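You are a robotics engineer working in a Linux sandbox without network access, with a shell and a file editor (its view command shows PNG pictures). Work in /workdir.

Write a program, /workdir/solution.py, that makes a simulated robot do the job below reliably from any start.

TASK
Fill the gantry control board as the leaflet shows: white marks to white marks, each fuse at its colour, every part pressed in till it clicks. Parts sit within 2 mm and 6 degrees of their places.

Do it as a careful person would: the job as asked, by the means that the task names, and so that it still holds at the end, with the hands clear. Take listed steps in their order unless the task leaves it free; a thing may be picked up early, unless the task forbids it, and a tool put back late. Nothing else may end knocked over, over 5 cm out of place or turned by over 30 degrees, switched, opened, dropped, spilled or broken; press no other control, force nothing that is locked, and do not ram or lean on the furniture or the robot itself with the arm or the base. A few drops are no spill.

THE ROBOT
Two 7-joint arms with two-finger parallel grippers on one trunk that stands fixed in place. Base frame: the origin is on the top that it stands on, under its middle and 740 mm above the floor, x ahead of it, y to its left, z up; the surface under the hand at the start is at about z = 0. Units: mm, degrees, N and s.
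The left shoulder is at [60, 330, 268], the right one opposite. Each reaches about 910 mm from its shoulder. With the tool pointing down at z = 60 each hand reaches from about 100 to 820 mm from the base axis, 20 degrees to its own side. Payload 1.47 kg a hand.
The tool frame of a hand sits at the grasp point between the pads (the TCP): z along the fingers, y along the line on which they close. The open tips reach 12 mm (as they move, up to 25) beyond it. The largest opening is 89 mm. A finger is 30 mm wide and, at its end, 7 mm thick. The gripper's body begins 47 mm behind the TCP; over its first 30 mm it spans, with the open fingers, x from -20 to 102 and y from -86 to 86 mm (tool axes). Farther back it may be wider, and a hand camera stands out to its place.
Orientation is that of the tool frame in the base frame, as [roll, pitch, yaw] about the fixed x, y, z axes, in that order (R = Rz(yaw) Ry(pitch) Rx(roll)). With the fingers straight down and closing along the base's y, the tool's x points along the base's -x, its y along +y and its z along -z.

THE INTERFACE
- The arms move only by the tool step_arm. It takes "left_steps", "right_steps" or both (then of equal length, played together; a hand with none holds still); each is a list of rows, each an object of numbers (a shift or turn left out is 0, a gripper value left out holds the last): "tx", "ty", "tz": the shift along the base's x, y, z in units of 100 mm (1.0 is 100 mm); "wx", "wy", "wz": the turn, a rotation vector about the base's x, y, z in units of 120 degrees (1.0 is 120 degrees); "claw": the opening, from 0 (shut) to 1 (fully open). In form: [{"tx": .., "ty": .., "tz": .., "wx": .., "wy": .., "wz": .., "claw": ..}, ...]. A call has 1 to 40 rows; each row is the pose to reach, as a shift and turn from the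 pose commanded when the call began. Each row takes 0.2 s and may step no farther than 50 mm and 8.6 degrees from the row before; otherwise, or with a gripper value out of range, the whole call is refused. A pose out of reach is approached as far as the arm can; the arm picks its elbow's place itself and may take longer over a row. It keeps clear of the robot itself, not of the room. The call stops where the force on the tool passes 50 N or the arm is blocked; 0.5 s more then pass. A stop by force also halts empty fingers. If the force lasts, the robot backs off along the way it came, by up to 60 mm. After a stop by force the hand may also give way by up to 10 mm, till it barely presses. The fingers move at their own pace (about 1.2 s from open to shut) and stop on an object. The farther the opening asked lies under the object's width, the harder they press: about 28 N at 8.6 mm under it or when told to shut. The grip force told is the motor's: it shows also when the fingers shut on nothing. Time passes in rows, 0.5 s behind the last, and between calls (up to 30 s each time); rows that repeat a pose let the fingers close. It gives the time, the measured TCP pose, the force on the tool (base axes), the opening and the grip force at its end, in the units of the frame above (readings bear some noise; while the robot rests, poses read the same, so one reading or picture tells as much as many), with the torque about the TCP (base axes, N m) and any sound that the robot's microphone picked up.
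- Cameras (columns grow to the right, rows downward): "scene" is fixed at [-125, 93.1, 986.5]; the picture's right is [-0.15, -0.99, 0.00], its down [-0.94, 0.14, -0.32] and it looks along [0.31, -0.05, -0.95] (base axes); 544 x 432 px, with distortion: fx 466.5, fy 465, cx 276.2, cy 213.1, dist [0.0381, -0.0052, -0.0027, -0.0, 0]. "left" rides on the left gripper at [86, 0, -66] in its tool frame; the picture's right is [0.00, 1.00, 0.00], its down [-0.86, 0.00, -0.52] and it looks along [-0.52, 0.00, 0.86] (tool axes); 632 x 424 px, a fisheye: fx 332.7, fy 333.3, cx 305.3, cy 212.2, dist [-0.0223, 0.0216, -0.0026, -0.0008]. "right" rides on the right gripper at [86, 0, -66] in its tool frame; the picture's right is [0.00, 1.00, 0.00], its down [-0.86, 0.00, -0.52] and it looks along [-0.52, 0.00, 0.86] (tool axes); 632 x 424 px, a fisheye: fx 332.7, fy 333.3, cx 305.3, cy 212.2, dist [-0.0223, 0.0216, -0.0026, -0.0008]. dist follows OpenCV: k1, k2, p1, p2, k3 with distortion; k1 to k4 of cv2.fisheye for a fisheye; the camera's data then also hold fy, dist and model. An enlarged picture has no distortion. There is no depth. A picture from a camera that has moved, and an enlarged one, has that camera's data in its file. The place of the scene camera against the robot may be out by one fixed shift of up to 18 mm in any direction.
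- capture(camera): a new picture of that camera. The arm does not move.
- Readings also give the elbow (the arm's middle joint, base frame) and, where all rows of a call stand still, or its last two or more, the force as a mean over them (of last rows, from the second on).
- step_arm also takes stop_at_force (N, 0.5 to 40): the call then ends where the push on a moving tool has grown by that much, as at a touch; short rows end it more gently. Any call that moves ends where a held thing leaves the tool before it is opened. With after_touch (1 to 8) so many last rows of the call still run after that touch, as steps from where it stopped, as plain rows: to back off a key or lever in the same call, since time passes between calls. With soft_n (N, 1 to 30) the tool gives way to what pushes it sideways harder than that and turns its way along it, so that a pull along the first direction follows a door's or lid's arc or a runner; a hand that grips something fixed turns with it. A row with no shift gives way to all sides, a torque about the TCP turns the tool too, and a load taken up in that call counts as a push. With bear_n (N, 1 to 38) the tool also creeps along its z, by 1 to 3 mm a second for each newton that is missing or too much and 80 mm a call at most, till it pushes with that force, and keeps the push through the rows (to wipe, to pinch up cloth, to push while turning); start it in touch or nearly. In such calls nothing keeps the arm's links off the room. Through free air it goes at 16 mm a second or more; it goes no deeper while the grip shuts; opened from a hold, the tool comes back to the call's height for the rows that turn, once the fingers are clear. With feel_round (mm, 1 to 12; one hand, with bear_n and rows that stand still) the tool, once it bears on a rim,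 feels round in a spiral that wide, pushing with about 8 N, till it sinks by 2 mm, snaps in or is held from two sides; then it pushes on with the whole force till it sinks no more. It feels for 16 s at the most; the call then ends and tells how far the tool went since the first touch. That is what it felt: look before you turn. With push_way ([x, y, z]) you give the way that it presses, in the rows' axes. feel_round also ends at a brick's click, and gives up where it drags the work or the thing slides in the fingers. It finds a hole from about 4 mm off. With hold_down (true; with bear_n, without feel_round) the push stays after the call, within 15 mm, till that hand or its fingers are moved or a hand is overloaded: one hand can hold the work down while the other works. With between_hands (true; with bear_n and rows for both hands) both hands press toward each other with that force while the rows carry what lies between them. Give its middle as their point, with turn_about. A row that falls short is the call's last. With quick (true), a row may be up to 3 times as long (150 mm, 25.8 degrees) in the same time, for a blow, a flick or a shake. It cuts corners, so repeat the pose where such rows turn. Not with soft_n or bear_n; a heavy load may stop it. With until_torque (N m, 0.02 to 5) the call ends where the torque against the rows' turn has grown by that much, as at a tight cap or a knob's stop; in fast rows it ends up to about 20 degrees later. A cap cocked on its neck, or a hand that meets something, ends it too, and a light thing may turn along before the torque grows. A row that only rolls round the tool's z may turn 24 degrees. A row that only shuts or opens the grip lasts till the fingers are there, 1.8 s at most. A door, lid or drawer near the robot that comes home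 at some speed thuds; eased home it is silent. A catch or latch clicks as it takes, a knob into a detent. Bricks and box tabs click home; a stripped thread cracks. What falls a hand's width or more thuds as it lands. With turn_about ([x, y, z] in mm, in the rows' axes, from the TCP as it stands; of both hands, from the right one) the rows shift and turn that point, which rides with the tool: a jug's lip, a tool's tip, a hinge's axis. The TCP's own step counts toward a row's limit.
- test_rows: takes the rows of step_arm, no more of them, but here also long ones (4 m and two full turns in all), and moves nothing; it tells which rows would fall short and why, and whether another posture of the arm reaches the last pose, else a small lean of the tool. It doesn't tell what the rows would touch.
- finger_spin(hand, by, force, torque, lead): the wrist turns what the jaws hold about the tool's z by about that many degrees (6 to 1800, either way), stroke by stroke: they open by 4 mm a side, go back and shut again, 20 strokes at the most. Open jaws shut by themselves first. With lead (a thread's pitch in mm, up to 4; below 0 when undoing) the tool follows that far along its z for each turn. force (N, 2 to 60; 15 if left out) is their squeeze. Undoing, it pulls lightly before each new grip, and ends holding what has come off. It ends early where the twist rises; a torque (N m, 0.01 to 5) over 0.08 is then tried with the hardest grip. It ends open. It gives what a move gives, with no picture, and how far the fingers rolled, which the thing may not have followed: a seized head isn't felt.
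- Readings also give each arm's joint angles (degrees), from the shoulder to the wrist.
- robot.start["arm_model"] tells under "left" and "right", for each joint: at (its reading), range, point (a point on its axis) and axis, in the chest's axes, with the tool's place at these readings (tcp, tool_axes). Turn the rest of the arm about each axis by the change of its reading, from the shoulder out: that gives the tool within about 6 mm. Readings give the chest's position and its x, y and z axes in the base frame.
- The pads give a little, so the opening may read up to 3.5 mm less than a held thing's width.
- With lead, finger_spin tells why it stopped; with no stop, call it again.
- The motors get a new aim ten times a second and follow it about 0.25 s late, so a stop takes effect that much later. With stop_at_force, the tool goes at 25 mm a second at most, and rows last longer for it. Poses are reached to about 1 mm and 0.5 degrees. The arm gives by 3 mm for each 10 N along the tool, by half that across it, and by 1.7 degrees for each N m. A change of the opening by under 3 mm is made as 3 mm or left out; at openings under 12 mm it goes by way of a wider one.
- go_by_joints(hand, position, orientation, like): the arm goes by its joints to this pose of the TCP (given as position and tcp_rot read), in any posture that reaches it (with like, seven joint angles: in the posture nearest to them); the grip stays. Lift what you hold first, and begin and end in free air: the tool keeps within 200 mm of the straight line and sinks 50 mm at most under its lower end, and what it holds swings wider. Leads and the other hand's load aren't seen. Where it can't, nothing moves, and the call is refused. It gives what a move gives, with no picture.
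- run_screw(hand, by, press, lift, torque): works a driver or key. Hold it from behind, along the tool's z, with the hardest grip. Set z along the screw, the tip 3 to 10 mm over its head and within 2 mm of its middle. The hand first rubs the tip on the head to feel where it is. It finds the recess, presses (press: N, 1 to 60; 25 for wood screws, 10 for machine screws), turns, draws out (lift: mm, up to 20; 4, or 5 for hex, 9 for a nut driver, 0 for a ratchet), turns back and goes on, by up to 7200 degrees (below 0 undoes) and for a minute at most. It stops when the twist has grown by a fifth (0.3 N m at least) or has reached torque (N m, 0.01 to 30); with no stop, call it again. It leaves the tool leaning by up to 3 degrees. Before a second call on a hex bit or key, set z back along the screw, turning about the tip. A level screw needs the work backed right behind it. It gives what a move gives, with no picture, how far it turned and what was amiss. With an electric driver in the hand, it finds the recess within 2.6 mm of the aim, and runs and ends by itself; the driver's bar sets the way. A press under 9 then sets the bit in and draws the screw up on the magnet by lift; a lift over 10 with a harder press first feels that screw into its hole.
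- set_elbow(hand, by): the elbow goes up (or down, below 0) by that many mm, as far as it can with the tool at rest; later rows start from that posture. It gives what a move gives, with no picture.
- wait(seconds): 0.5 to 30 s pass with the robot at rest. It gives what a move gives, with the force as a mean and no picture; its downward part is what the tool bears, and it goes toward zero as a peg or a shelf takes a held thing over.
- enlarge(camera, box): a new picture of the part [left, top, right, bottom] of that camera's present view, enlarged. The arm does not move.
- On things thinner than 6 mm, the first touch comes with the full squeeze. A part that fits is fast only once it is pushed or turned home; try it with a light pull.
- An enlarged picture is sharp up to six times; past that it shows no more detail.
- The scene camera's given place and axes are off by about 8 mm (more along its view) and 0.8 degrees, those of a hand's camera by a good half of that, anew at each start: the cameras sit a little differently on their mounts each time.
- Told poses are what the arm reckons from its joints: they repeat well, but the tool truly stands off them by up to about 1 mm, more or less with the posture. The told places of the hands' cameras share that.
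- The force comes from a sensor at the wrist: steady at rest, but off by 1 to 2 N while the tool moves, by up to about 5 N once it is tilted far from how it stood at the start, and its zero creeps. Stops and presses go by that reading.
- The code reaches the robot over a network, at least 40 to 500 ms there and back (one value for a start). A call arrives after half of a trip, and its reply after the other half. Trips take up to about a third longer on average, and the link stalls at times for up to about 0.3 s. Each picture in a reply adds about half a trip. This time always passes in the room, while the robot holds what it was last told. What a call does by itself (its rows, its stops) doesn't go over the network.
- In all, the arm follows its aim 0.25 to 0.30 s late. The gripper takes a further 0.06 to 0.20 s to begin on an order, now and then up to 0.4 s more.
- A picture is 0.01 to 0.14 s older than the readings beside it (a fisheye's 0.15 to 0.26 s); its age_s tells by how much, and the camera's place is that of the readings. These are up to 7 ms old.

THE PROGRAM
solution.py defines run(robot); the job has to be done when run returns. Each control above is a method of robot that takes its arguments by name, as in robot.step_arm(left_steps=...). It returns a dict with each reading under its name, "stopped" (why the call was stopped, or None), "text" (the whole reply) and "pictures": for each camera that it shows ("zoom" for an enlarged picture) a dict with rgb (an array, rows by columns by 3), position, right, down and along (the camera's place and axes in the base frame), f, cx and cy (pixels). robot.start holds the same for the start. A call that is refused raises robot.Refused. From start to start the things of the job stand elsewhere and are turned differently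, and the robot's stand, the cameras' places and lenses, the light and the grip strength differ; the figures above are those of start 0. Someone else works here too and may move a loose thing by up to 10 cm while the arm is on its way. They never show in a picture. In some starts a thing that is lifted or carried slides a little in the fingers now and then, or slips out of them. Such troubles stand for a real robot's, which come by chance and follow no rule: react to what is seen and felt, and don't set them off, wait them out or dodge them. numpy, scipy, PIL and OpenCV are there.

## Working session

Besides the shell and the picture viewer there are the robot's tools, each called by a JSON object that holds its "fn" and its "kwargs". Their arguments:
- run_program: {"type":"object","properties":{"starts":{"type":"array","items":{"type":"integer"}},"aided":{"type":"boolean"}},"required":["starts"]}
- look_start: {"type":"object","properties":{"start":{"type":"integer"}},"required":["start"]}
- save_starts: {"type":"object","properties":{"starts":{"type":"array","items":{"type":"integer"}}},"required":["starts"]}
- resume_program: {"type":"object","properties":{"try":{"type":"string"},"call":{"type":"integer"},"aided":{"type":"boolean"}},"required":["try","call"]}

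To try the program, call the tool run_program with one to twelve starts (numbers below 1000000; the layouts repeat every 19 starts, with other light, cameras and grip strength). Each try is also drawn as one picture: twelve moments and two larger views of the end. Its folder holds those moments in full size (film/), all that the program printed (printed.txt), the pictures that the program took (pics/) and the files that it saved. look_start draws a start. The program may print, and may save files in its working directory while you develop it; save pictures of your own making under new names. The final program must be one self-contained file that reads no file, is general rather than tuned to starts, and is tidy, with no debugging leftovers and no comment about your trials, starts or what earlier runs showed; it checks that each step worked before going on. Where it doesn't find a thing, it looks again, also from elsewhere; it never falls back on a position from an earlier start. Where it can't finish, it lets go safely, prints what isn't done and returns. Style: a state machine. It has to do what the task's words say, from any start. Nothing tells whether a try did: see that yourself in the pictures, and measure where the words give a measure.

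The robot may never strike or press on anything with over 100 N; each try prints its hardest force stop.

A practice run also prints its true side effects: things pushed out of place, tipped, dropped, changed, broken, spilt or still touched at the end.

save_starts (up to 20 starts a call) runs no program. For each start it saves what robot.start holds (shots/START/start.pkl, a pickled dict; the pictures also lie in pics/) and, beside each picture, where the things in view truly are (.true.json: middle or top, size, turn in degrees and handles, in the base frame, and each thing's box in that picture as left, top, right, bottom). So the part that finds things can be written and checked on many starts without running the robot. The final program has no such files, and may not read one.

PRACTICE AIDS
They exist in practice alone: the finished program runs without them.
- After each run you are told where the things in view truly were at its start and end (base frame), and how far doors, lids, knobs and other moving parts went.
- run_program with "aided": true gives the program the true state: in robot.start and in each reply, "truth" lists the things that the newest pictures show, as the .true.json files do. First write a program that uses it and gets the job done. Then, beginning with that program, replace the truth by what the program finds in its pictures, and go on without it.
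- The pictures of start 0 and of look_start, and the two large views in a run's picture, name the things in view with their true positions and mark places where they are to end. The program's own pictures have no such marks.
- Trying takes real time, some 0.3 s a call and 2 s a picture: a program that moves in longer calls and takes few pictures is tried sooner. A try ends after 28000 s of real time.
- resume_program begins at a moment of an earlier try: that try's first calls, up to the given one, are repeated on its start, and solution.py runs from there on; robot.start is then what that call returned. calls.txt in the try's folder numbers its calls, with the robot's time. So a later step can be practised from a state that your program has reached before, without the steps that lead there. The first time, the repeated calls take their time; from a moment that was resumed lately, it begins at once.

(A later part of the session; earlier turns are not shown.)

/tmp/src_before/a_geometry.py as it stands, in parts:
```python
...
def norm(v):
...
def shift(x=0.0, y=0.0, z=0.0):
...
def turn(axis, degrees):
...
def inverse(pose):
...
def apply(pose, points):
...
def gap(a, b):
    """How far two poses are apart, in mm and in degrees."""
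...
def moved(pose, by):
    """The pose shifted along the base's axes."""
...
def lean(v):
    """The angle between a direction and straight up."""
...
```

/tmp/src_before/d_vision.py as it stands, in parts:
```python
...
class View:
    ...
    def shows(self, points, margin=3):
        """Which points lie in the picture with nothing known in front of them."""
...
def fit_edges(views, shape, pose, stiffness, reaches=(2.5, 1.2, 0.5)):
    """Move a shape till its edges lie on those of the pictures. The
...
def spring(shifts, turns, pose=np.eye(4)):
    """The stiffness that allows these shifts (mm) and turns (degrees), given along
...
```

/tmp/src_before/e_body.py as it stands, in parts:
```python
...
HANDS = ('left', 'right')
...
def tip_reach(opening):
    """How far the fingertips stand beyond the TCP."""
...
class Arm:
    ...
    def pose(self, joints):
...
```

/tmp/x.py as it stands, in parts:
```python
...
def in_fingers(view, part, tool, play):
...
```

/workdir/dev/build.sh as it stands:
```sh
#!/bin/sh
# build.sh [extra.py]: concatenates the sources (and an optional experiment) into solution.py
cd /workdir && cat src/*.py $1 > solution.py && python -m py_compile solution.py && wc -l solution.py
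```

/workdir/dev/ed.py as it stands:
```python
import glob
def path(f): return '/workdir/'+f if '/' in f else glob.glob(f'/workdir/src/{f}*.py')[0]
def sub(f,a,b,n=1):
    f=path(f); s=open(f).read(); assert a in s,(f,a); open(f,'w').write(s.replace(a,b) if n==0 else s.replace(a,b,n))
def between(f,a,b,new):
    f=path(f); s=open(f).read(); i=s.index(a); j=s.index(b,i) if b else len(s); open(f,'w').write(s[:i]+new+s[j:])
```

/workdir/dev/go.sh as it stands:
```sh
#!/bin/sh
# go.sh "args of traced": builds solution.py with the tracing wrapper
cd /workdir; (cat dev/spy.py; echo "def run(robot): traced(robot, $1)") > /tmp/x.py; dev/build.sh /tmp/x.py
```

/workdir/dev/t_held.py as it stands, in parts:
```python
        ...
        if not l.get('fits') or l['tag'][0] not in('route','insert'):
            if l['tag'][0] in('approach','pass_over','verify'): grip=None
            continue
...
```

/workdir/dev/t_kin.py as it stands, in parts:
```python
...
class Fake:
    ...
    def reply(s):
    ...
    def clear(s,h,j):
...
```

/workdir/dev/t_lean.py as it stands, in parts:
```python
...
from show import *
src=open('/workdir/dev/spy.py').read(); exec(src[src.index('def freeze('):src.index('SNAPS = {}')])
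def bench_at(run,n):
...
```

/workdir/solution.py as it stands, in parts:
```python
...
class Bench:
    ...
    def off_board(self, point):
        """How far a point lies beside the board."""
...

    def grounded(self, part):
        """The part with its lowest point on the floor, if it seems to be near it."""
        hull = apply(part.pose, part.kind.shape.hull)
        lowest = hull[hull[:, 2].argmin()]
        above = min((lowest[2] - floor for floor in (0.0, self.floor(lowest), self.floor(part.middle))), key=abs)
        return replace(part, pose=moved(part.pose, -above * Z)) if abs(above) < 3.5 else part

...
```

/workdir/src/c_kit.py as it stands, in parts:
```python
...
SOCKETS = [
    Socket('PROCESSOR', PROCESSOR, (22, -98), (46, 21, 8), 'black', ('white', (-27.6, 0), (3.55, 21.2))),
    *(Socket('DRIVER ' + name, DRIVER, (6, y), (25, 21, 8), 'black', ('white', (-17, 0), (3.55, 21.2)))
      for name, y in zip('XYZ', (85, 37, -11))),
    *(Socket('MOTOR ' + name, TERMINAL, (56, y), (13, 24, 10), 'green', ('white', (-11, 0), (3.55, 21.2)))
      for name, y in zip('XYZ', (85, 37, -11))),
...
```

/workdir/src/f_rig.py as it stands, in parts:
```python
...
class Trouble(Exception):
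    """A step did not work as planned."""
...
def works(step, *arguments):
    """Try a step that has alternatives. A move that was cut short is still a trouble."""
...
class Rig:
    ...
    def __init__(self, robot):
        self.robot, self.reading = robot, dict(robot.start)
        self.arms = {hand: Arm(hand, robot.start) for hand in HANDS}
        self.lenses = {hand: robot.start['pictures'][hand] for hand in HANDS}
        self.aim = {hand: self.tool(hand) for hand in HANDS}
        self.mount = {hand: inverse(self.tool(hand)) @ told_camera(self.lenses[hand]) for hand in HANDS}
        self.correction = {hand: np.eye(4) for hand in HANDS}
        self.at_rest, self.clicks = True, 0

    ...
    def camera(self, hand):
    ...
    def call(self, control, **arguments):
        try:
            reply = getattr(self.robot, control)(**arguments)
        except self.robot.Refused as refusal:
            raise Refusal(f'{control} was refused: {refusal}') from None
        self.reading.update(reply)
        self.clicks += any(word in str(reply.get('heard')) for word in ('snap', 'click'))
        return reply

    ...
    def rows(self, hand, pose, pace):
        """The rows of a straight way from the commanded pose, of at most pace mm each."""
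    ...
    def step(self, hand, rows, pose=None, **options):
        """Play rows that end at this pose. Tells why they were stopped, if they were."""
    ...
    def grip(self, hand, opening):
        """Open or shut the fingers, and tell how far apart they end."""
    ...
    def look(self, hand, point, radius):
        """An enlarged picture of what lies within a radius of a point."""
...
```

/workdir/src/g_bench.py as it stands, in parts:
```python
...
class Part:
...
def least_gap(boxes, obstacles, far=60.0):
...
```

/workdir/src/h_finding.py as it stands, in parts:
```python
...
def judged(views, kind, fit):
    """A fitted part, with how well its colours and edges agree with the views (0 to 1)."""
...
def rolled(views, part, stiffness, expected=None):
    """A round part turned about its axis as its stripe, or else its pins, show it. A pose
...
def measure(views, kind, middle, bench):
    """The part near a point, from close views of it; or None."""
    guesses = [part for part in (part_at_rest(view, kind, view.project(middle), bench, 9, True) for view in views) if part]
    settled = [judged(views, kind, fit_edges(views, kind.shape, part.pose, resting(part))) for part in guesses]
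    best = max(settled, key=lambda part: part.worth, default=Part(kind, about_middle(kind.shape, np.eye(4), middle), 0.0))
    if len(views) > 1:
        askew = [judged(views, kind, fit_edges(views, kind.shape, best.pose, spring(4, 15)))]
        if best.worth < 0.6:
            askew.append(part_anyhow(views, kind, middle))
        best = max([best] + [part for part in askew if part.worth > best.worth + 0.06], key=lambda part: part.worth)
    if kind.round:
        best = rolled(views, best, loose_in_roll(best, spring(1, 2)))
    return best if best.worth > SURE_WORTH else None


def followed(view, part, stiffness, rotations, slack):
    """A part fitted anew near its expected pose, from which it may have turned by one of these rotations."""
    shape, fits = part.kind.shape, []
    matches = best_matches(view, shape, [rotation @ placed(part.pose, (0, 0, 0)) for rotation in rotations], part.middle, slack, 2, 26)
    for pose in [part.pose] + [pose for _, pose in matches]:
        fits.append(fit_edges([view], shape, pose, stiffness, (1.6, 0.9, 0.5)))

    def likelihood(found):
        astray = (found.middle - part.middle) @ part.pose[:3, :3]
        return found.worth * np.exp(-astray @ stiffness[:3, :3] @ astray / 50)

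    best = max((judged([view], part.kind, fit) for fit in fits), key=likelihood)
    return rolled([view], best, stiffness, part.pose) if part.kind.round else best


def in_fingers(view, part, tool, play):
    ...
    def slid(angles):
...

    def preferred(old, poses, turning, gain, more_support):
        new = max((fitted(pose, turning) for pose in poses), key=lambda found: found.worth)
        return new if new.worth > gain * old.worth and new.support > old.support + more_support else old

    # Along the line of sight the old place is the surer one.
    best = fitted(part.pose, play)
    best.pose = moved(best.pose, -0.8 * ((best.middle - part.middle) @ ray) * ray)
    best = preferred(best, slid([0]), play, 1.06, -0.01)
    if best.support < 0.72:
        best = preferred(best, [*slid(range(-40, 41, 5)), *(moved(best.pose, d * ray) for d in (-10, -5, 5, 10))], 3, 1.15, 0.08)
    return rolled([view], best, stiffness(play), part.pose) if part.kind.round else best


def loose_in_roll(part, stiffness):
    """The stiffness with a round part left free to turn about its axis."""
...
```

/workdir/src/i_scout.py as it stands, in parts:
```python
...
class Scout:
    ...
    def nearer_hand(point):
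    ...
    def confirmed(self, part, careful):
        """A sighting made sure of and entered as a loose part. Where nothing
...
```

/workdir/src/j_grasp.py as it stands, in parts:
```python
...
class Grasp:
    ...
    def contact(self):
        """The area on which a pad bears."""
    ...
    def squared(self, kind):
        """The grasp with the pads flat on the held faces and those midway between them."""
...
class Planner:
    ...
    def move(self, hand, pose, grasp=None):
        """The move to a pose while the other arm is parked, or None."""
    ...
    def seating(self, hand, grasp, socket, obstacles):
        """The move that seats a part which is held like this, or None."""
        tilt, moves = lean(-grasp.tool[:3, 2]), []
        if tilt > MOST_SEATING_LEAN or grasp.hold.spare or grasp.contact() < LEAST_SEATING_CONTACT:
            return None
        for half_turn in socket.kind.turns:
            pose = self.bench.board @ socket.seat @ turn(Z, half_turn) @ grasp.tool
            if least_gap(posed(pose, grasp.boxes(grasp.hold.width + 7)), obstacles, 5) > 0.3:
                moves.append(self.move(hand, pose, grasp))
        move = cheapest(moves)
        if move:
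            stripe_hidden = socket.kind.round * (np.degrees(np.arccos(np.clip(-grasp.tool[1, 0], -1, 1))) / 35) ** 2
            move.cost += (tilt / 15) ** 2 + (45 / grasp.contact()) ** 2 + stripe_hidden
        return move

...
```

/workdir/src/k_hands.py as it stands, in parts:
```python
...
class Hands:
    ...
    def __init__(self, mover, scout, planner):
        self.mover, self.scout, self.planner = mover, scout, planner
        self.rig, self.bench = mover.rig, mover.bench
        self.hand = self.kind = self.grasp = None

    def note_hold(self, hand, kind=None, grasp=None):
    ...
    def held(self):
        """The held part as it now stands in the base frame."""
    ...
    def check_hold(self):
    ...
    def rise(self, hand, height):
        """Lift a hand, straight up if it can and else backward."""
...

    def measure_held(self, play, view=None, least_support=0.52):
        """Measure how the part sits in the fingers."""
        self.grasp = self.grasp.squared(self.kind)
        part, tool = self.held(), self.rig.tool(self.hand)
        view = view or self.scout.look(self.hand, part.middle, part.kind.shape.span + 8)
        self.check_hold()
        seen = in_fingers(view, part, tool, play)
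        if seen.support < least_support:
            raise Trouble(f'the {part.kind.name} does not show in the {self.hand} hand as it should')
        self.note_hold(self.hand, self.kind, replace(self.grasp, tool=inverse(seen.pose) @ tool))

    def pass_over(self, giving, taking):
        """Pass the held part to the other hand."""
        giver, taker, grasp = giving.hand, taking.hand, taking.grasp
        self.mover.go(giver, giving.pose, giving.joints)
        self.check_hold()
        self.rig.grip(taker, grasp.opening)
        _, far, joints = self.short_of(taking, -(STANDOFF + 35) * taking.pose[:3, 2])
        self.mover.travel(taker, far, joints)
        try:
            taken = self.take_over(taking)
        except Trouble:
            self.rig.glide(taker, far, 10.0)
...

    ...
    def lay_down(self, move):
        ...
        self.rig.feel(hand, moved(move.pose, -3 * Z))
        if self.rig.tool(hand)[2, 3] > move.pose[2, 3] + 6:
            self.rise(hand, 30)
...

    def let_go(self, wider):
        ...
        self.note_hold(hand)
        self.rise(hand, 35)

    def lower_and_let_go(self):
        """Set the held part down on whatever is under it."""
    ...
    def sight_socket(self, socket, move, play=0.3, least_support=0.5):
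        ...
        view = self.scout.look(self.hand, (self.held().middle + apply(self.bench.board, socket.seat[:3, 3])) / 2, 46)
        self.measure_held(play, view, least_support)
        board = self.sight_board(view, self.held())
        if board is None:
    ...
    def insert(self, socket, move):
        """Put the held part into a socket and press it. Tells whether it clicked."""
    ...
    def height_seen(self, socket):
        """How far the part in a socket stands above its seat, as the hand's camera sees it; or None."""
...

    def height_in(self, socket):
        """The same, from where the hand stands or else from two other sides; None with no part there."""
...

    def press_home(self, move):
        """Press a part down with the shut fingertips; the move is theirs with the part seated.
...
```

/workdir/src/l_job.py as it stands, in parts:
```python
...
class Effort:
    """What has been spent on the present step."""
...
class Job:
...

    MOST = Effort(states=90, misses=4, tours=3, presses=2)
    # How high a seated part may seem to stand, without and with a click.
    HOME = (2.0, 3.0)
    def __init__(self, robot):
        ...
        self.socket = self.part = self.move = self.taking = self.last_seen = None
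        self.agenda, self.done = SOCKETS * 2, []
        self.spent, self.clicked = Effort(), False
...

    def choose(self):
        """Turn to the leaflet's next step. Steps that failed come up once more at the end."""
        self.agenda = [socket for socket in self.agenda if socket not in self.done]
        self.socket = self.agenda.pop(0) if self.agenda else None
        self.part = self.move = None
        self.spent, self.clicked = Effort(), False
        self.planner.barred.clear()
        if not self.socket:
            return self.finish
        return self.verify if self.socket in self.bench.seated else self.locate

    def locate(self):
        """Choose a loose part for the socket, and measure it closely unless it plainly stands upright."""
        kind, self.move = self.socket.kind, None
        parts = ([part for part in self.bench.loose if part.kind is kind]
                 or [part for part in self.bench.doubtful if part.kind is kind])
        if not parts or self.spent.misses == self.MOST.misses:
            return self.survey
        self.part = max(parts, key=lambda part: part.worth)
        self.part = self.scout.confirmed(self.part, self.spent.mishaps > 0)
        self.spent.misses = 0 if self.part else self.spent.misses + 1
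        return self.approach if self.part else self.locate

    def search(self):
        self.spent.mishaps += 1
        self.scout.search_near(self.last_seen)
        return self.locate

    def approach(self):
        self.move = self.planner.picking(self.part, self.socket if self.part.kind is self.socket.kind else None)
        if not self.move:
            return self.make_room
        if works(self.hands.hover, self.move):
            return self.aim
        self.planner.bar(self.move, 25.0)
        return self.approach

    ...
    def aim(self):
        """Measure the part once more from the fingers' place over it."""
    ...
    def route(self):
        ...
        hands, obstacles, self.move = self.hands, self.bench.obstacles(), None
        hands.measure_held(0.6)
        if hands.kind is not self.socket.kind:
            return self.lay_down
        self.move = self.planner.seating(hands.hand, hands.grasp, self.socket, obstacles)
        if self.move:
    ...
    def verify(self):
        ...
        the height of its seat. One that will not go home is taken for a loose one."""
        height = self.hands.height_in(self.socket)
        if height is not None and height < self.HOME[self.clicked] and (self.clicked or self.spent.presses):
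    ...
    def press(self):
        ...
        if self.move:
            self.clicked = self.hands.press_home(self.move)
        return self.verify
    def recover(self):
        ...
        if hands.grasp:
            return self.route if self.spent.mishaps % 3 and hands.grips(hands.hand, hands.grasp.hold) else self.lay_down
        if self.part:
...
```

View /workdir/viz/a.png

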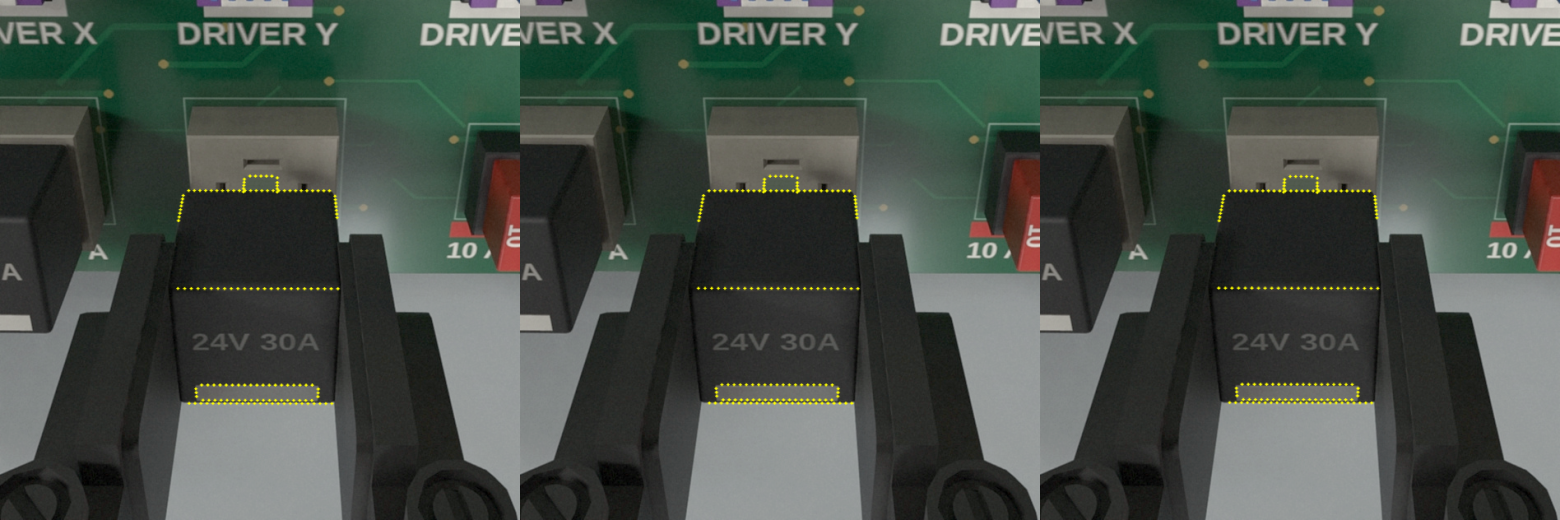

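```bash
cd /workdir; cp -r src /tmp/src_029; cat > /tmp/e.py <<'E'
import sys; sys.path.insert(0,'/workdir/dev')
from ed import *
# finding
sub('h','''    if kind.round:
        best = rolled(views, best, loose_in_roll(best, spring(1, 2)))
    return best if''','''    if kind.round:
        best = rolled(views, best, loose_in_roll(best, spring(1, 2)))
    else:
        body = shift(*kind.holds[0].middle)
        flipped = [fit_edges(views, kind.shape, best.pose @ body @ turn(axis, 180) @ inverse(body), spring(1, 2)) for axis in (X, Y)]
        best = max([best] + [judged(views, kind, fit) for fit in flipped], key=lambda part: part.worth)
    return best if''')
sub('h','''    best = max((judged([view], part.kind, fit) for fit in fits), key=likelihood)
''','''    best = max((judged([view], part.kind, fit) for fit in fits), key=likelihood)
    best.pose = min((best.pose @ turn(Z, a) for a in part.kind.turns), key=lambda pose: gap(pose, part.pose)[1])
''')
sub('h','''    best = preferred(best, slid([0]), play, 1.06, -0.01)
''','''    best = preferred(best, [*slid([0]), *(moved(part.pose, d * tool[:3, 2]) for d in (-2.5, 2.5, 5, 7.5))], play, 1.06, -0.01)
''')
# rig
sub('f',"self.at_rest, self.clicks = True, 0","self.at_rest, self.clicks, self.pops = True, 0, []")
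sub('f','''        self.clicks += any(word in str(reply.get('heard')) for word in ('snap', 'click'))
''','''        heard = str(reply.get('heard'))
        self.clicks += 'snap' in heard or 'click' in heard
        if 'pop' in heard:
            self.pops += [self.tool(hand)[:3, 3] for hand in HANDS]
''')
# grasp
sub('j','''            move.cost += (tilt / 15) ** 2 + (45 / grasp.contact()) ** 2 + stripe_hidden
''','''            off_centre = max(0, norm(apply(grasp.tool, tip_reach(grasp.hold.width) * Z)[:2]) - 7)
            move.cost += (tilt / 15) ** 2 + (45 / grasp.contact()) ** 2 + (off_centre / 8) ** 2 + stripe_hidden
''')
# hands
between('k','    def measure_held(','    def pass_over(','''    def measure_held(self, view, play, least_support):
        """Measure how the part sits in the fingers. Tells whether it shows there as it should."""
        self.check_hold()
        self.grasp = self.grasp.squared(self.kind)
        tool = self.rig.tool(self.hand)
        seen = in_fingers(view, self.held(), tool, play)
        if seen.support > least_support:
            self.note_hold(self.hand, self.kind, replace(self.grasp, tool=inverse(seen.pose) @ tool))
        return seen.support > least_support

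    def sight_held(self):
        return self.measure_held(self.scout.look(self.hand, self.held().middle, self.kind.shape.span + 8), 0.6, 0.45)

''')
sub('k','''        self.measure_held(play, view, least_support)
''','''        if not self.measure_held(view, play, least_support):
            raise Trouble(f'the {self.kind.name} does not show in the {self.hand} hand as it should')
''')
sub('k','move.pose[2, 3] + 6:','move.pose[2, 3] + 12:')
between('k','    def height_in(','    def press_home(','''    def heights(self, socket):
        """The same from where the hand stands and then from two other sides, wherever the part shows."""
        middle = self.bench.seated[socket].middle
        for bearings in ((), (180, 135, 225), (90, 270, 0)):
            if bearings:
                self.hand = self.scout.nearer_hand(middle)
                in_sight = works(self.mover.face, self.hand, middle, 215, (30, 40), bearings)
            else:
                ahead = apply(inverse(self.rig.camera(self.hand)), middle)
                in_sight = norm(ahead) < 260 and lean(ahead) < 28
            height = self.height_seen(socket) if in_sight else None
            if height is not None:
                yield height

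''')
sub('k','''        self.rise(hand, 35)
        self.rig.grip(hand, 40)
''','''        self.rig.step(hand, self.rig.rows(hand, moved(self.rig.aim[hand], 45 * Z), 10.0))
        self.rig.grip(hand, 40)
''')
# job
sub('l','''    MOST = Effort(states=90, misses=4, tours=3, presses=2)
''','''    MOST = Effort(states=90, mishaps=3, misses=4, tours=3, presses=2)
    MOST_REVIEWS = 5
''')
sub('l',"self.agenda, self.done = SOCKETS * 2, []","self.agenda, self.done, self.reviews = list(SOCKETS), [], 0")
between('l','    def choose(','    def search(','''    def choose(self):
        """Turn to the leaflet's next step."""
        self.socket = self.part = self.move = None
        self.spent, self.clicked = Effort(), False
        self.planner.barred.clear()
        if self.rig.pops or not self.agenda:
            return self.review if self.reviews < self.MOST_REVIEWS else self.finish
        self.socket = self.agenda.pop(0)
        return self.verify if self.socket in self.bench.seated else self.locate

    def review(self):
        """Look over the seated parts again, at the end or when one was heard to come out.
        Those that may have come loose are taken up anew, and so are the steps that failed."""
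        pops, self.rig.pops, self.reviews = self.rig.pops, [], self.reviews + 1
        self.done = [socket for socket in self.done
                     if all(norm((self.bench.seated[socket].middle - pop)[:2]) > 70 for pop in pops)
                     and any(height < self.HOME[True] for height in self.hands.heights(socket))]
        self.agenda = [socket for socket in SOCKETS if socket not in self.done]
        return self.choose if self.agenda else self.finish

    def locate(self):
        """Choose the loose part to take next, and measure it closely unless it plainly stands upright.
        What lies close to the socket goes first, as it could not be got at later."""
        kind, self.move = self.socket.kind, None
        seated = Part(kind, self.bench.board @ self.socket.seat).boxes
        parts = ([part for part in self.bench.loose if least_gap(part.boxes, seated) < 20 and self.spent.mishaps < self.MOST.mishaps]
                 or [part for part in self.bench.loose if part.kind is kind]
                 or [part for part in self.bench.doubtful if part.kind is kind])
        if not parts or self.spent.misses == self.MOST.misses:
            return self.survey
        self.part = max(parts, key=lambda part: (part.kind is not kind, part.worth))
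        self.part = self.scout.confirmed(self.part, self.spent.mishaps > 0)
        self.spent.misses = 0 if self.part else self.spent.misses + 1
        return self.approach if self.part else self.locate

''')
sub('l','''        hands.measure_held(0.6)
        if hands.kind is not self.socket.kind:
            return self.lay_down
''','''        shows = hands.sight_held()
        self.spent.mishaps += not shows
        if not shows or hands.kind is not self.socket.kind:
            return self.lay_down
''')
sub('l',"height = self.hands.height_in(self.socket)","height = next(self.hands.heights(self.socket), None)")
sub('l',"self.clicked = self.hands.press_home(self.move)","self.clicked |= self.hands.press_home(self.move)")
sub('l',"self.spent.mishaps % 3 and","self.spent.mishaps % self.MOST.mishaps and")
sub('k',"self.hand = self.kind = self.grasp = None","self.hand, self.kind, self.grasp = HANDS[0], None, None")
E
python /tmp/e.py; cat dev/t_kin.py; cd dev; python t_held.py 029_start27 029_start31 028_start22 2>&1 | tail -40
```

```text
"""the whole job on a kinematic stand-in for the robot, with true places instead of vision"""
from lib import *
import traceback
def true_bench(s):
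    T=truth(s); N={t['name']:t for t in T}
    off=np.array(N['white puzzle piece']['centre'][:2])-(380,-368) if 'white puzzle piece' in N else np.array(N['dark output flange']['centre'][:2])-(302,550)
    board=shift(*(off+(295,40))); h=N['pink parts holder']
    holder=shift(*h['centre'][:2])@turn(Z,h['yaw']+90)
    if 'control board leaflet' in N: l=N['control board leaflet']; leaflet=shift(*l['centre'][:2])@turn(Z,wrap(2*(l['yaw']+90))/2)@shift(-96)
    else: leaflet=board@shift(185,0)
    parts=[]
    for k,t in true_parts(s):
        R=turn(Z,t['yaw']+90)
        if t['tilt']>45: R=R@(turn(X,90) if 'fuse' in k.name else turn(Y,90))
        p=about_middle(k.shape,R,t['centre']); low=apply(p,k.shape.hull)[:,2].min(); f=max(t['foot_top_z'][0],0)
        parts.append(Part(k,moved(p,(f-low)*Z),.9))
    return board,leaflet,holder,parts
class Eye:
    def __init__(s,e): s.eye=e
class Fake:
    class Refused(Exception): pass
    def __init__(s,n):
        s.start=pickle.load(open(f'/workdir/shots/{n}/start.pkl','rb')); s.arms={h:Arm(h,s.start) for h in HANDS}
        s.j={h:np.array(s.start[h+'_joint angles'],float) for h in HANDS}; s.w={h:88. for h in HANDS}; s.t=0; s.job=None; s.worst={}
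        s.p={h:s.arms[h].pose(s.j[h]) for h in HANDS}
    def reply(s):
        r={'stopped':None,'time':s.t}
        for h in HANDS:
            a=pose_arguments(s.p[h]); r.update({h+'_position':a['position'],h+'_tcp_rot':a['orientation'],h+'_joint angles':s.j[h].tolist(),h+'_gripper_width':s.w[h]})
        return r
    def clear(s,h,j):
        m=s.job.mover; b=hand_boxes(s.w[h]); return min(m.room_between(h,j,b,s.j[OTHER[h]],hand_boxes(s.w[OTHER[h]]))+3,m.own_room(h,j,b)+13)
    def go_by_joints(s,hand,position,orientation,like):
        pose=frame(Rotation.from_euler('xyz',orientation,degrees=True).as_matrix(),position); j=s.arms[hand].solve(pose,like)
        if j is None: j=np.array(like) if gap(s.arms[hand].pose(like),pose)[0]<1 else None
        if j is None or min(s.clear(hand,x) for x in np.linspace(s.j[hand],j,12))<0: print('      refused',hand,np.round(position)); raise s.Refused('no way')
        s.t+=1+np.abs(j-s.j[hand]).max()/42; s.j[hand]=j; s.p[hand]=pose; return s.reply()
    def play(s,k):
        h='left' if 'left_steps' in k else 'right'; j=s.j[h]; pose=s.p[h]
        for row in k[h+'_steps']:
            v=np.array([row.get(a,0) for a in ('tx','ty','tz','wx','wy','wz')])*np.repeat((100,120),3); d=twist(v)
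            if not v.any(): continue
            pose=frame(d[:3,:3]@s.p[h][:3,:3],s.p[h][:3,3]+v[:3]); j=s.arms[h].solve(pose,j)
            if j is None or s.clear(h,j)<0: return h,None,None
        return h,j,pose
    def test_rows(s,**k): return {'text':'every row is in reach' if s.play(k)[1] is not None else 'short'}
    def step_arm(s,**k):
        h,j,pose=s.play(k); s.t+=.5+.2*len(k[h+'_steps'])
        if j is not None: s.j[h],s.p[h]=j,pose
        c=k[h+'_steps'][0].get('claw')
        if c is not None: s.w[h]=c*89 or s.width; s.t+=.8
        return s.reply()
def simulate(n,verbose=False):
    robot=Fake(n); job=robot.job=Job(robot); board,leaflet,holder,parts=true_bench(n); b=job.bench; H=job.hands; log=[]
    def survey():
        if b.board is None:
            for hand,spot in Scout.TILES:
                if not works(job.mover.face,hand,spot,430,(0,15,30),range(0,360,60),range(0,360,90)): log.append(f'  no tile {hand} {spot}')
            b.board=board; looks=[]
            job.scout.look=lambda h,*a: (looks.append(h),Eye(job.rig.camera(h)[:3,3]))[1]; globals()['calibrate']=lambda v,bd:(bd,job.rig.correction); import lib; lib.calibrate=globals()['calibrate']
            job.scout.calibrate_cameras(); log.append(f'  stations {looks.count("left")}+{looks.count("right")} t={robot.t:.0f}')
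            b.leaflet,b.holder,b.loose=leaflet,holder,parts
    job.scout.survey=survey
    import lib
    lib.measure=lambda views,kind,middle,bench:(len(views)<2 and log.append('  one view only'),next(replace(p) for p in b.loose if norm(p.middle-middle)<1))[1]
    job.scout.look=lambda h,*a:Eye(job.rig.camera(h)[:3,3])
    def hover(move):
        part=job.part
        job.rig.grip(move.hand,move.grasp.opening); job.mover.go(*H.short_of(move,-STANDOFF*move.pose[:3,2])); robot.width=move.grasp.hold.width
        log.append(f'  {job.socket.name:9} {part.middle.round()} {move.hand} cost {move.cost:.1f} tilt {lean(-move.pose[:3,2]):.0f} A{move.grasp.contact():.0f} +{move.grasp.opening-move.grasp.hold.width:.0f} other j1 {robot.j[OTHER[move.hand]][0]:.0f}'+(' spare' if move.grasp.hold.spare else '')); return part
    H.hover=hover; H.sight_loose=lambda h,p:p; H.measure_held=lambda *a:None; H.sight_socket=lambda so,move,*a:move.pose; H.height_in=lambda so:0
    def take(taking):
        H.adjust(taking.hand,taking.pose@shift(z=-STANDOFF)); H.close_in(taking.hand,taking.pose); robot.width=taking.grasp.hold.width; log[-1]+=' PASS'; return H.shut_on(taking.hand,H.held(),taking.grasp)
    H.take_over=take
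    def bear(hand,*a,**k): job.rig.glide(hand,job.move.pose); return True
    job.rig.bear=bear
    old=H.lay_down
    def lay(m):
        p=old(m); log[-1]+=' LAY'; k=p.kind
        if lean(p.pose[:3,2])<50: p.pose=axes(p.pose[:3,0],Z,p.pose[:3,3])
        p.pose=moved(p.pose,-apply(p.pose,k.shape.hull)[:,2].min()*Z); return p
    H.lay_down=lay
    t=time.time(); job.run()
    print(f'== {n}: {len(job.done)} done, robot {robot.t:.0f} s, cpu {time.time()-t:.0f} s')
    for l in log:
        if verbose or not('cost' in l) or float(l.split('cost ')[1].split()[0])>8 or 'LAY' in l: print(l)
    sys.stdout.flush()
if __name__=='__main__':
    for n in eval(sys.argv[1]): simulate(n,len(sys.argv)>2)
029  27 insert driver    w0.53 s0.80 [ 1.   0.   2.8 -0.1] 0.1s
029  31 route  driver    w0.44 s0.82 [ 0.3 -0.4 -2.2 -1.1] 0.1s
029  42 insert terminal  w0.50 s0.75 [ 0.3 -0.   2.3  0. ] 0.1s
029  62 route  capacitor w0.52 s0.93 [-0.2 -0.1  0.6  1.3] 0.1s
029  64 insert capacitor w0.66 s0.92 [-0.4 -0.   3.7  0.7] 0.1s
029  73 route  yellow fu w0.25 s0.38 [  0.1   0.1 -11.8 -14.9] 0.2s
029  82 route  blue fuse w0.43 s0.61 [-0.5 -0.3  2.  -0.1] 0.2s
029  86 route  blue fuse w0.00 s0.22 [ 0.3 -0.1  0.3 -0. ] 0.2s
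029  93 route  blue fuse w0.00 s0.22 [0.3 0.3 0.2 0. ] 0.2s
029 106 insert red fuse  w0.15 s0.69 [ 0.1 -0.  -0.  -0. ] 0.1s
029 115 insert relay     w0.75 s0.89 [0.3 0.  2.9 0.1] 0.1s
029 120 route  relay     w0.29 s0.50 [  8.4   0.3 -14.4  -4.8] 0.2s
029 121 insert relay     w0.19 s0.48 [ 1.5  0.  -2.   0. ] 0.2s
029 122 insert relay     w0.16 s0.44 [ 0.  -0.  -0.1 -0. ] 0.2s
029  23 route  processor w0.11 s0.34 [ 0.4  0.1  0.5 -0. ] 0.2s
029  24 insert processor w0.17 s0.45 [0.  0.1 0.3 0.1] 0.2s
029  25 insert processor w0.16 s0.42 [-0.1 -0.3  0.1  0.1] 0.2s
029  51 insert terminal  w0.36 s0.61 [-0.3  0.  -0.5 -0.2] 0.2s
029  72 route  capacitor w0.58 s0.93 [-1.4  0.1  1.3  0.1] 0.1s
029  83 route  yellow fu w0.02 s0.36 [-0.1  0.5 -0.1  0.1] 0.2s
029  84 route  yellow fu w0.03 s0.35 [-0.   0.1  0.   0.1] 0.2s
029  85 route  yellow fu w0.03 s0.37 [-0.   0.   0.   0.1] 0.2s
029  89 route  yellow fu w0.01 s0.22 [ -0.6   0.6 -10.7   0. ] 0.2s
029  91 route  yellow fu w0.11 s0.52 [ 0.1 -0.  -0.  -0.1] 0.2s
029 102 route  blue fuse w0.04 s0.32 [-0.1 -0.3 12.2  0.2] 0.2s
029 115 route  red fuse  w0.54 s0.65 [-1.2  0.3 -8.4 30. ] 0.2s
029 117 route  red fuse  w0.16 s0.51 [ 1.2 -0.1 -1.6 -0.1] 0.2s
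029 118 route  red fuse  w0.18 s0.57 [ 0.  -0.2 -0.  -0.1] 0.2s
029 119 route  red fuse  w0.18 s0.56 [ 0.   0.  -0.  -0.1] 0.2s
029 123 route  red fuse  w0.00 s0.19 [-0.6 -0.5 -0.5  0. ] 0.2s
029 125 route  red fuse  w0.24 s0.65 [-0.1 -0.  -0.1 -0. ] 0.2s
029 127 insert red fuse  w0.17 s0.70 [-0.1 -0.  -0.   0. ] 0.1s
028  66 route  terminal  w0.53 s0.72 [0.1 0.2 0.  1.2] 0.2s
028 252 route  terminal  w0.51 s0.81 [-0.1  0.2 -0.1  1.2] 0.1s
```

```bash
cd /workdir; cat > /tmp/e.py <<'E'
import sys; sys.path.insert(0,'/workdir/dev')
from ed import *
sub('h','''[*slid([0]), *(moved(part.pose, d * tool[:3, 2]) for d in (-2.5, 2.5, 5, 7.5))], play''','slid([0]), play')
sub('h','''        best = preferred(best, [*slid(range(-40, 41, 5)), *(moved(best.pose, d * ray) for d in (-10, -5, 5, 10))], 3, 1.15, 0.08)
''','''        ways = [d * ray for d in (-10, -5, 5, 10)] + [d * tool[:3, 2] for d in (-3, 3, 6)]
        best = preferred(best, [*slid(range(-40, 41, 5)), *(moved(best.pose, way) for way in ways)], 3, 1.15, 0.08)
''')
sub('dev/t_held.py',"in('approach','pass_over','verify')","in('approach','aim','pass_over','verify')")
sub('dev/t_kin.py',"H.measure_held=lambda *a:None;","H.sight_held=lambda *a:True;")
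sub('dev/t_kin.py',"H.height_in=lambda so:0","H.height_seen=lambda so:0")
sub('dev/t_kin.py',"{job.socket.name:9} {part.middle.round()}","{job.socket.name:9} {part.kind.name[:9]:9} {part.middle.round()}")
E
python /tmp/e.py; cd dev; export OMP_NUM_THREADS=1; nproc; (python t_held.py 029_start27 029_start31 029_start30 029_start37 > /tmp/held.txt 2>&1 &) ; for g in "[3,8]" "[9,10]" "[16,2]"; do python t_kin.py "$g" > /tmp/kin_$g.txt 2>&1 & done; wait; cat /tmp/held.txt /tmp/kin_\[*
```

```text
1
029  27 insert driver    w0.50 s0.75 [-0.2 -0.1  4.1  0. ] 0.1s
029  31 route  driver    w0.43 s0.82 [-0.2 -0.4 -1.6 -1.1] 0.1s
029  42 insert terminal  w0.49 s0.74 [ 0.2 -0.   2.4 -0. ] 0.1s
029  62 route  capacitor w0.52 s0.93 [-0.2 -0.1  0.6  1.3] 0.1s
029  64 insert capacitor w0.66 s0.92 [-0.4 -0.   3.7  0.7] 0.0s
029  82 route  blue fuse w0.38 s0.60 [ 0.5 -0.3  0.6 -0. ] 0.3s
029  93 route  blue fuse w0.57 s0.88 [0.3 0.1 0.2 1.3] 0.2s
029 106 insert red fuse  w0.15 s0.69 [ 0.1 -0.  -0.  -0. ] 0.4s
029 115 insert relay     w0.75 s0.90 [0.2 0.  3.  0.4] 0.4s
029  51 insert terminal  w0.36 s0.61 [-0.3  0.  -0.5 -0.2] 0.4s
029  83 route  yellow fu w0.37 s0.47 [ 0.1  0.5  0.  -0.1] 0.5s
029  84 route  yellow fu w0.37 s0.46 [-0.   0.1 -0.  -0. ] 0.4s
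029  85 route  yellow fu w0.38 s0.47 [ 0.  -0.1  0.  -0.2] 0.4s
029  91 route  yellow fu w0.11 s0.52 [ 0.1 -0.  -0.  -0.1] 0.5s
029 102 route  blue fuse w0.46 s0.57 [0.3 0.2 0.3 0.1] 0.4s
029 117 route  red fuse  w0.14 s0.45 [-0.1 -0.1 -0.2 -0.2] 0.4s
029 118 route  red fuse  w0.17 s0.52 [ 0.1 -0.2 -0.1 -0.2] 0.3s
029 119 route  red fuse  w0.16 s0.51 [ 0.1 -0.  -0.1 -0.2] 0.4s
029 125 route  red fuse  w0.24 s0.65 [-0.1 -0.  -0.1 -0. ] 0.5s
029 127 insert red fuse  w0.17 s0.70 [-0.1 -0.  -0.   0. ] 0.4s
029  87 route  blue fuse w0.34 s0.41 [-0.3  0.  -0.3  0.2] 0.3s
029  88 route  blue fuse w0.34 s0.42 [-0.   0.   0.   0.1] 0.5s
029  89 route  blue fuse w0.34 s0.41 [-0.   0.   0.   0.1] 0.4s
029 103 route  red fuse  w0.77 s0.92 [-0.   0.  -0.1  1.4] 0.1s
029 105 route  red fuse  w0.23 s0.67 [ 0.2  0.3 -0.  -0.2] 0.4s
All parts are seated.
== 16: 13 done, robot 527 s, cpu 74 s
  stations 4+5 t=68
  20 A      red fuse  [273.  56.  15.] left cost 11.3 tilt 12 A36 +13 other j1 -20 LAY
  RELAY A   relay     [165. 190.  18.] right cost 0.8 tilt 0 A394 +13 other j1 -90
  RELAY B   relay     [287. 374.  18.] left cost 1.0 tilt 12 A338 +13 other j1 -20
All parts are seated.
== 2: 13 done, robot 544 s, cpu 64 s
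  stations 5+5 t=67
  RELAY A   relay     [311. 236.  17.] left cost 0.3 tilt 0 A394 +13 other j1 -20
  RELAY B   relay     [297. 292.  18.] right cost 0.8 tilt 0 A394 +13 other j1 -20
All parts are seated.
== 3: 13 done, robot 653 s, cpu 94 s
  stations 5+5 t=66
  20 A      yellow fu [ 237. -132.    3.] right cost 11.5 tilt 0 A74 +13 other j1 -20 spare LAY
  10 A      red fuse  [244.  48.  15.] left cost 20.9 tilt 48 A13 +6 other j1 -20 LAY
  RELAY A   relay     [370. 276.  17.] left cost 0.1 tilt 0 A394 +13 other j1 -20
  RELAY B   relay     [184. 131.  18.] right cost 0.3 tilt 0 A394 +13 other j1 -20
All parts are seated.
== 8: 13 done, robot 612 s, cpu 78 s
  stations 4+4 t=67
  PROCESSOR red fuse  [401.  76.  15.] left cost 14.7 tilt 12 A13 +13 other j1 -20 spare LAY
  PROCESSOR blue fuse [338.  61.   3.] left cost 13.0 tilt 0 A18 +9 other j1 -20 LAY
  20 A      yellow fu [461.  87.   3.] left cost 10.1 tilt 0 A63 +13 other j1 -20 LAY
  RELAY A   relay     [319. 431.  18.] left cost 0.6 tilt 0 A394 +13 other j1 -20
  RELAY B   relay     [150. 402.  18.] left cost 7.1 tilt 24 A178 +13 other j1 -20
All parts are seated.
== 9: 13 done, robot 614 s, cpu 99 s
  stations 5+5 t=66
  2200 uF   capacitor [ 202. -239.    9.] left cost 8.1 tilt 12 A46 +13 other j1 -90 PASS
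  10 A      red fuse  [243. -75.  15.] right cost 11.4 tilt 12 A37 +13 other j1 -20 LAY
  RELAY A   relay     [417. 238.  17.] left cost 0.1 tilt 0 A394 +13 other j1 -20
  RELAY B   relay     [172. 221.  18.] right cost 1.1 tilt 0 A328 +13 other j1 -90
      refused left [366. 442. 318.]
      refused left [274. 636. 319.]
      refused left [274. 636. 319.]
All parts are seated.
== 10: 13 done, robot 619 s, cpu 65 s
  stations 5+5 t=70
  PROCESSOR red fuse  [350. -24.  15.] right cost 12.4 tilt 0 A48 +13 other j1 -90 spare LAY
  RELAY A   relay     [122. 221.  17.] right cost 1.7 tilt 12 A338 +13 other j1 -90
  RELAY B   relay     [325. 370.  17.] left cost 0.1 tilt 0 A394 +13 other j1 -20
```

```bash
cd /workdir; cat > /tmp/e.py <<'E'
import sys; sys.path.insert(0,'/workdir/dev')
from ed import *
sub('l','''        seated = Part(kind, self.bench.board @ self.socket.seat).boxes
        parts = ([part for part in self.bench.loose if least_gap(part.boxes, seated) < 20 and self.spent.mishaps < self.MOST.mishaps]
                 or''','''        parts = (self.spent.mishaps < self.MOST.mishaps and self.bench.crowding(self.socket)
                 or''')
sub('g','''    def grounded(self, part):''','''    def crowding(self, socket):
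        """The loose parts that lie on the board close to a socket."""
        seated = Part(socket.kind, self.board @ socket.seat).boxes
        return [part for part in self.loose if self.off_board(part.middle) < 5 and least_gap(part.boxes, seated) < 20]

    def grounded(self, part):''')
E
python /tmp/e.py; dev/go.sh ""; python -c "import ast;ast.parse(open('solution.py').read())"; cd dev; OMP_NUM_THREADS=1 python t_kin.py "[8]"
```

```text
2570 solution.py
All parts are seated.
== 8: 13 done, robot 578 s, cpu 57 s
  stations 4+4 t=67
  PROCESSOR red fuse  [401.  76.  15.] left cost 14.7 tilt 12 A13 +13 other j1 -20 spare LAY
  20 A      yellow fu [461.  87.   3.] left cost 10.1 tilt 0 A63 +13 other j1 -20 LAY
  RELAY A   relay     [319. 431.  18.] left cost 0.6 tilt 0 A394 +13 other j1 -20
  RELAY B   relay     [150. 402.  18.] left cost 7.1 tilt 24 A178 +13 other j1 -20
```

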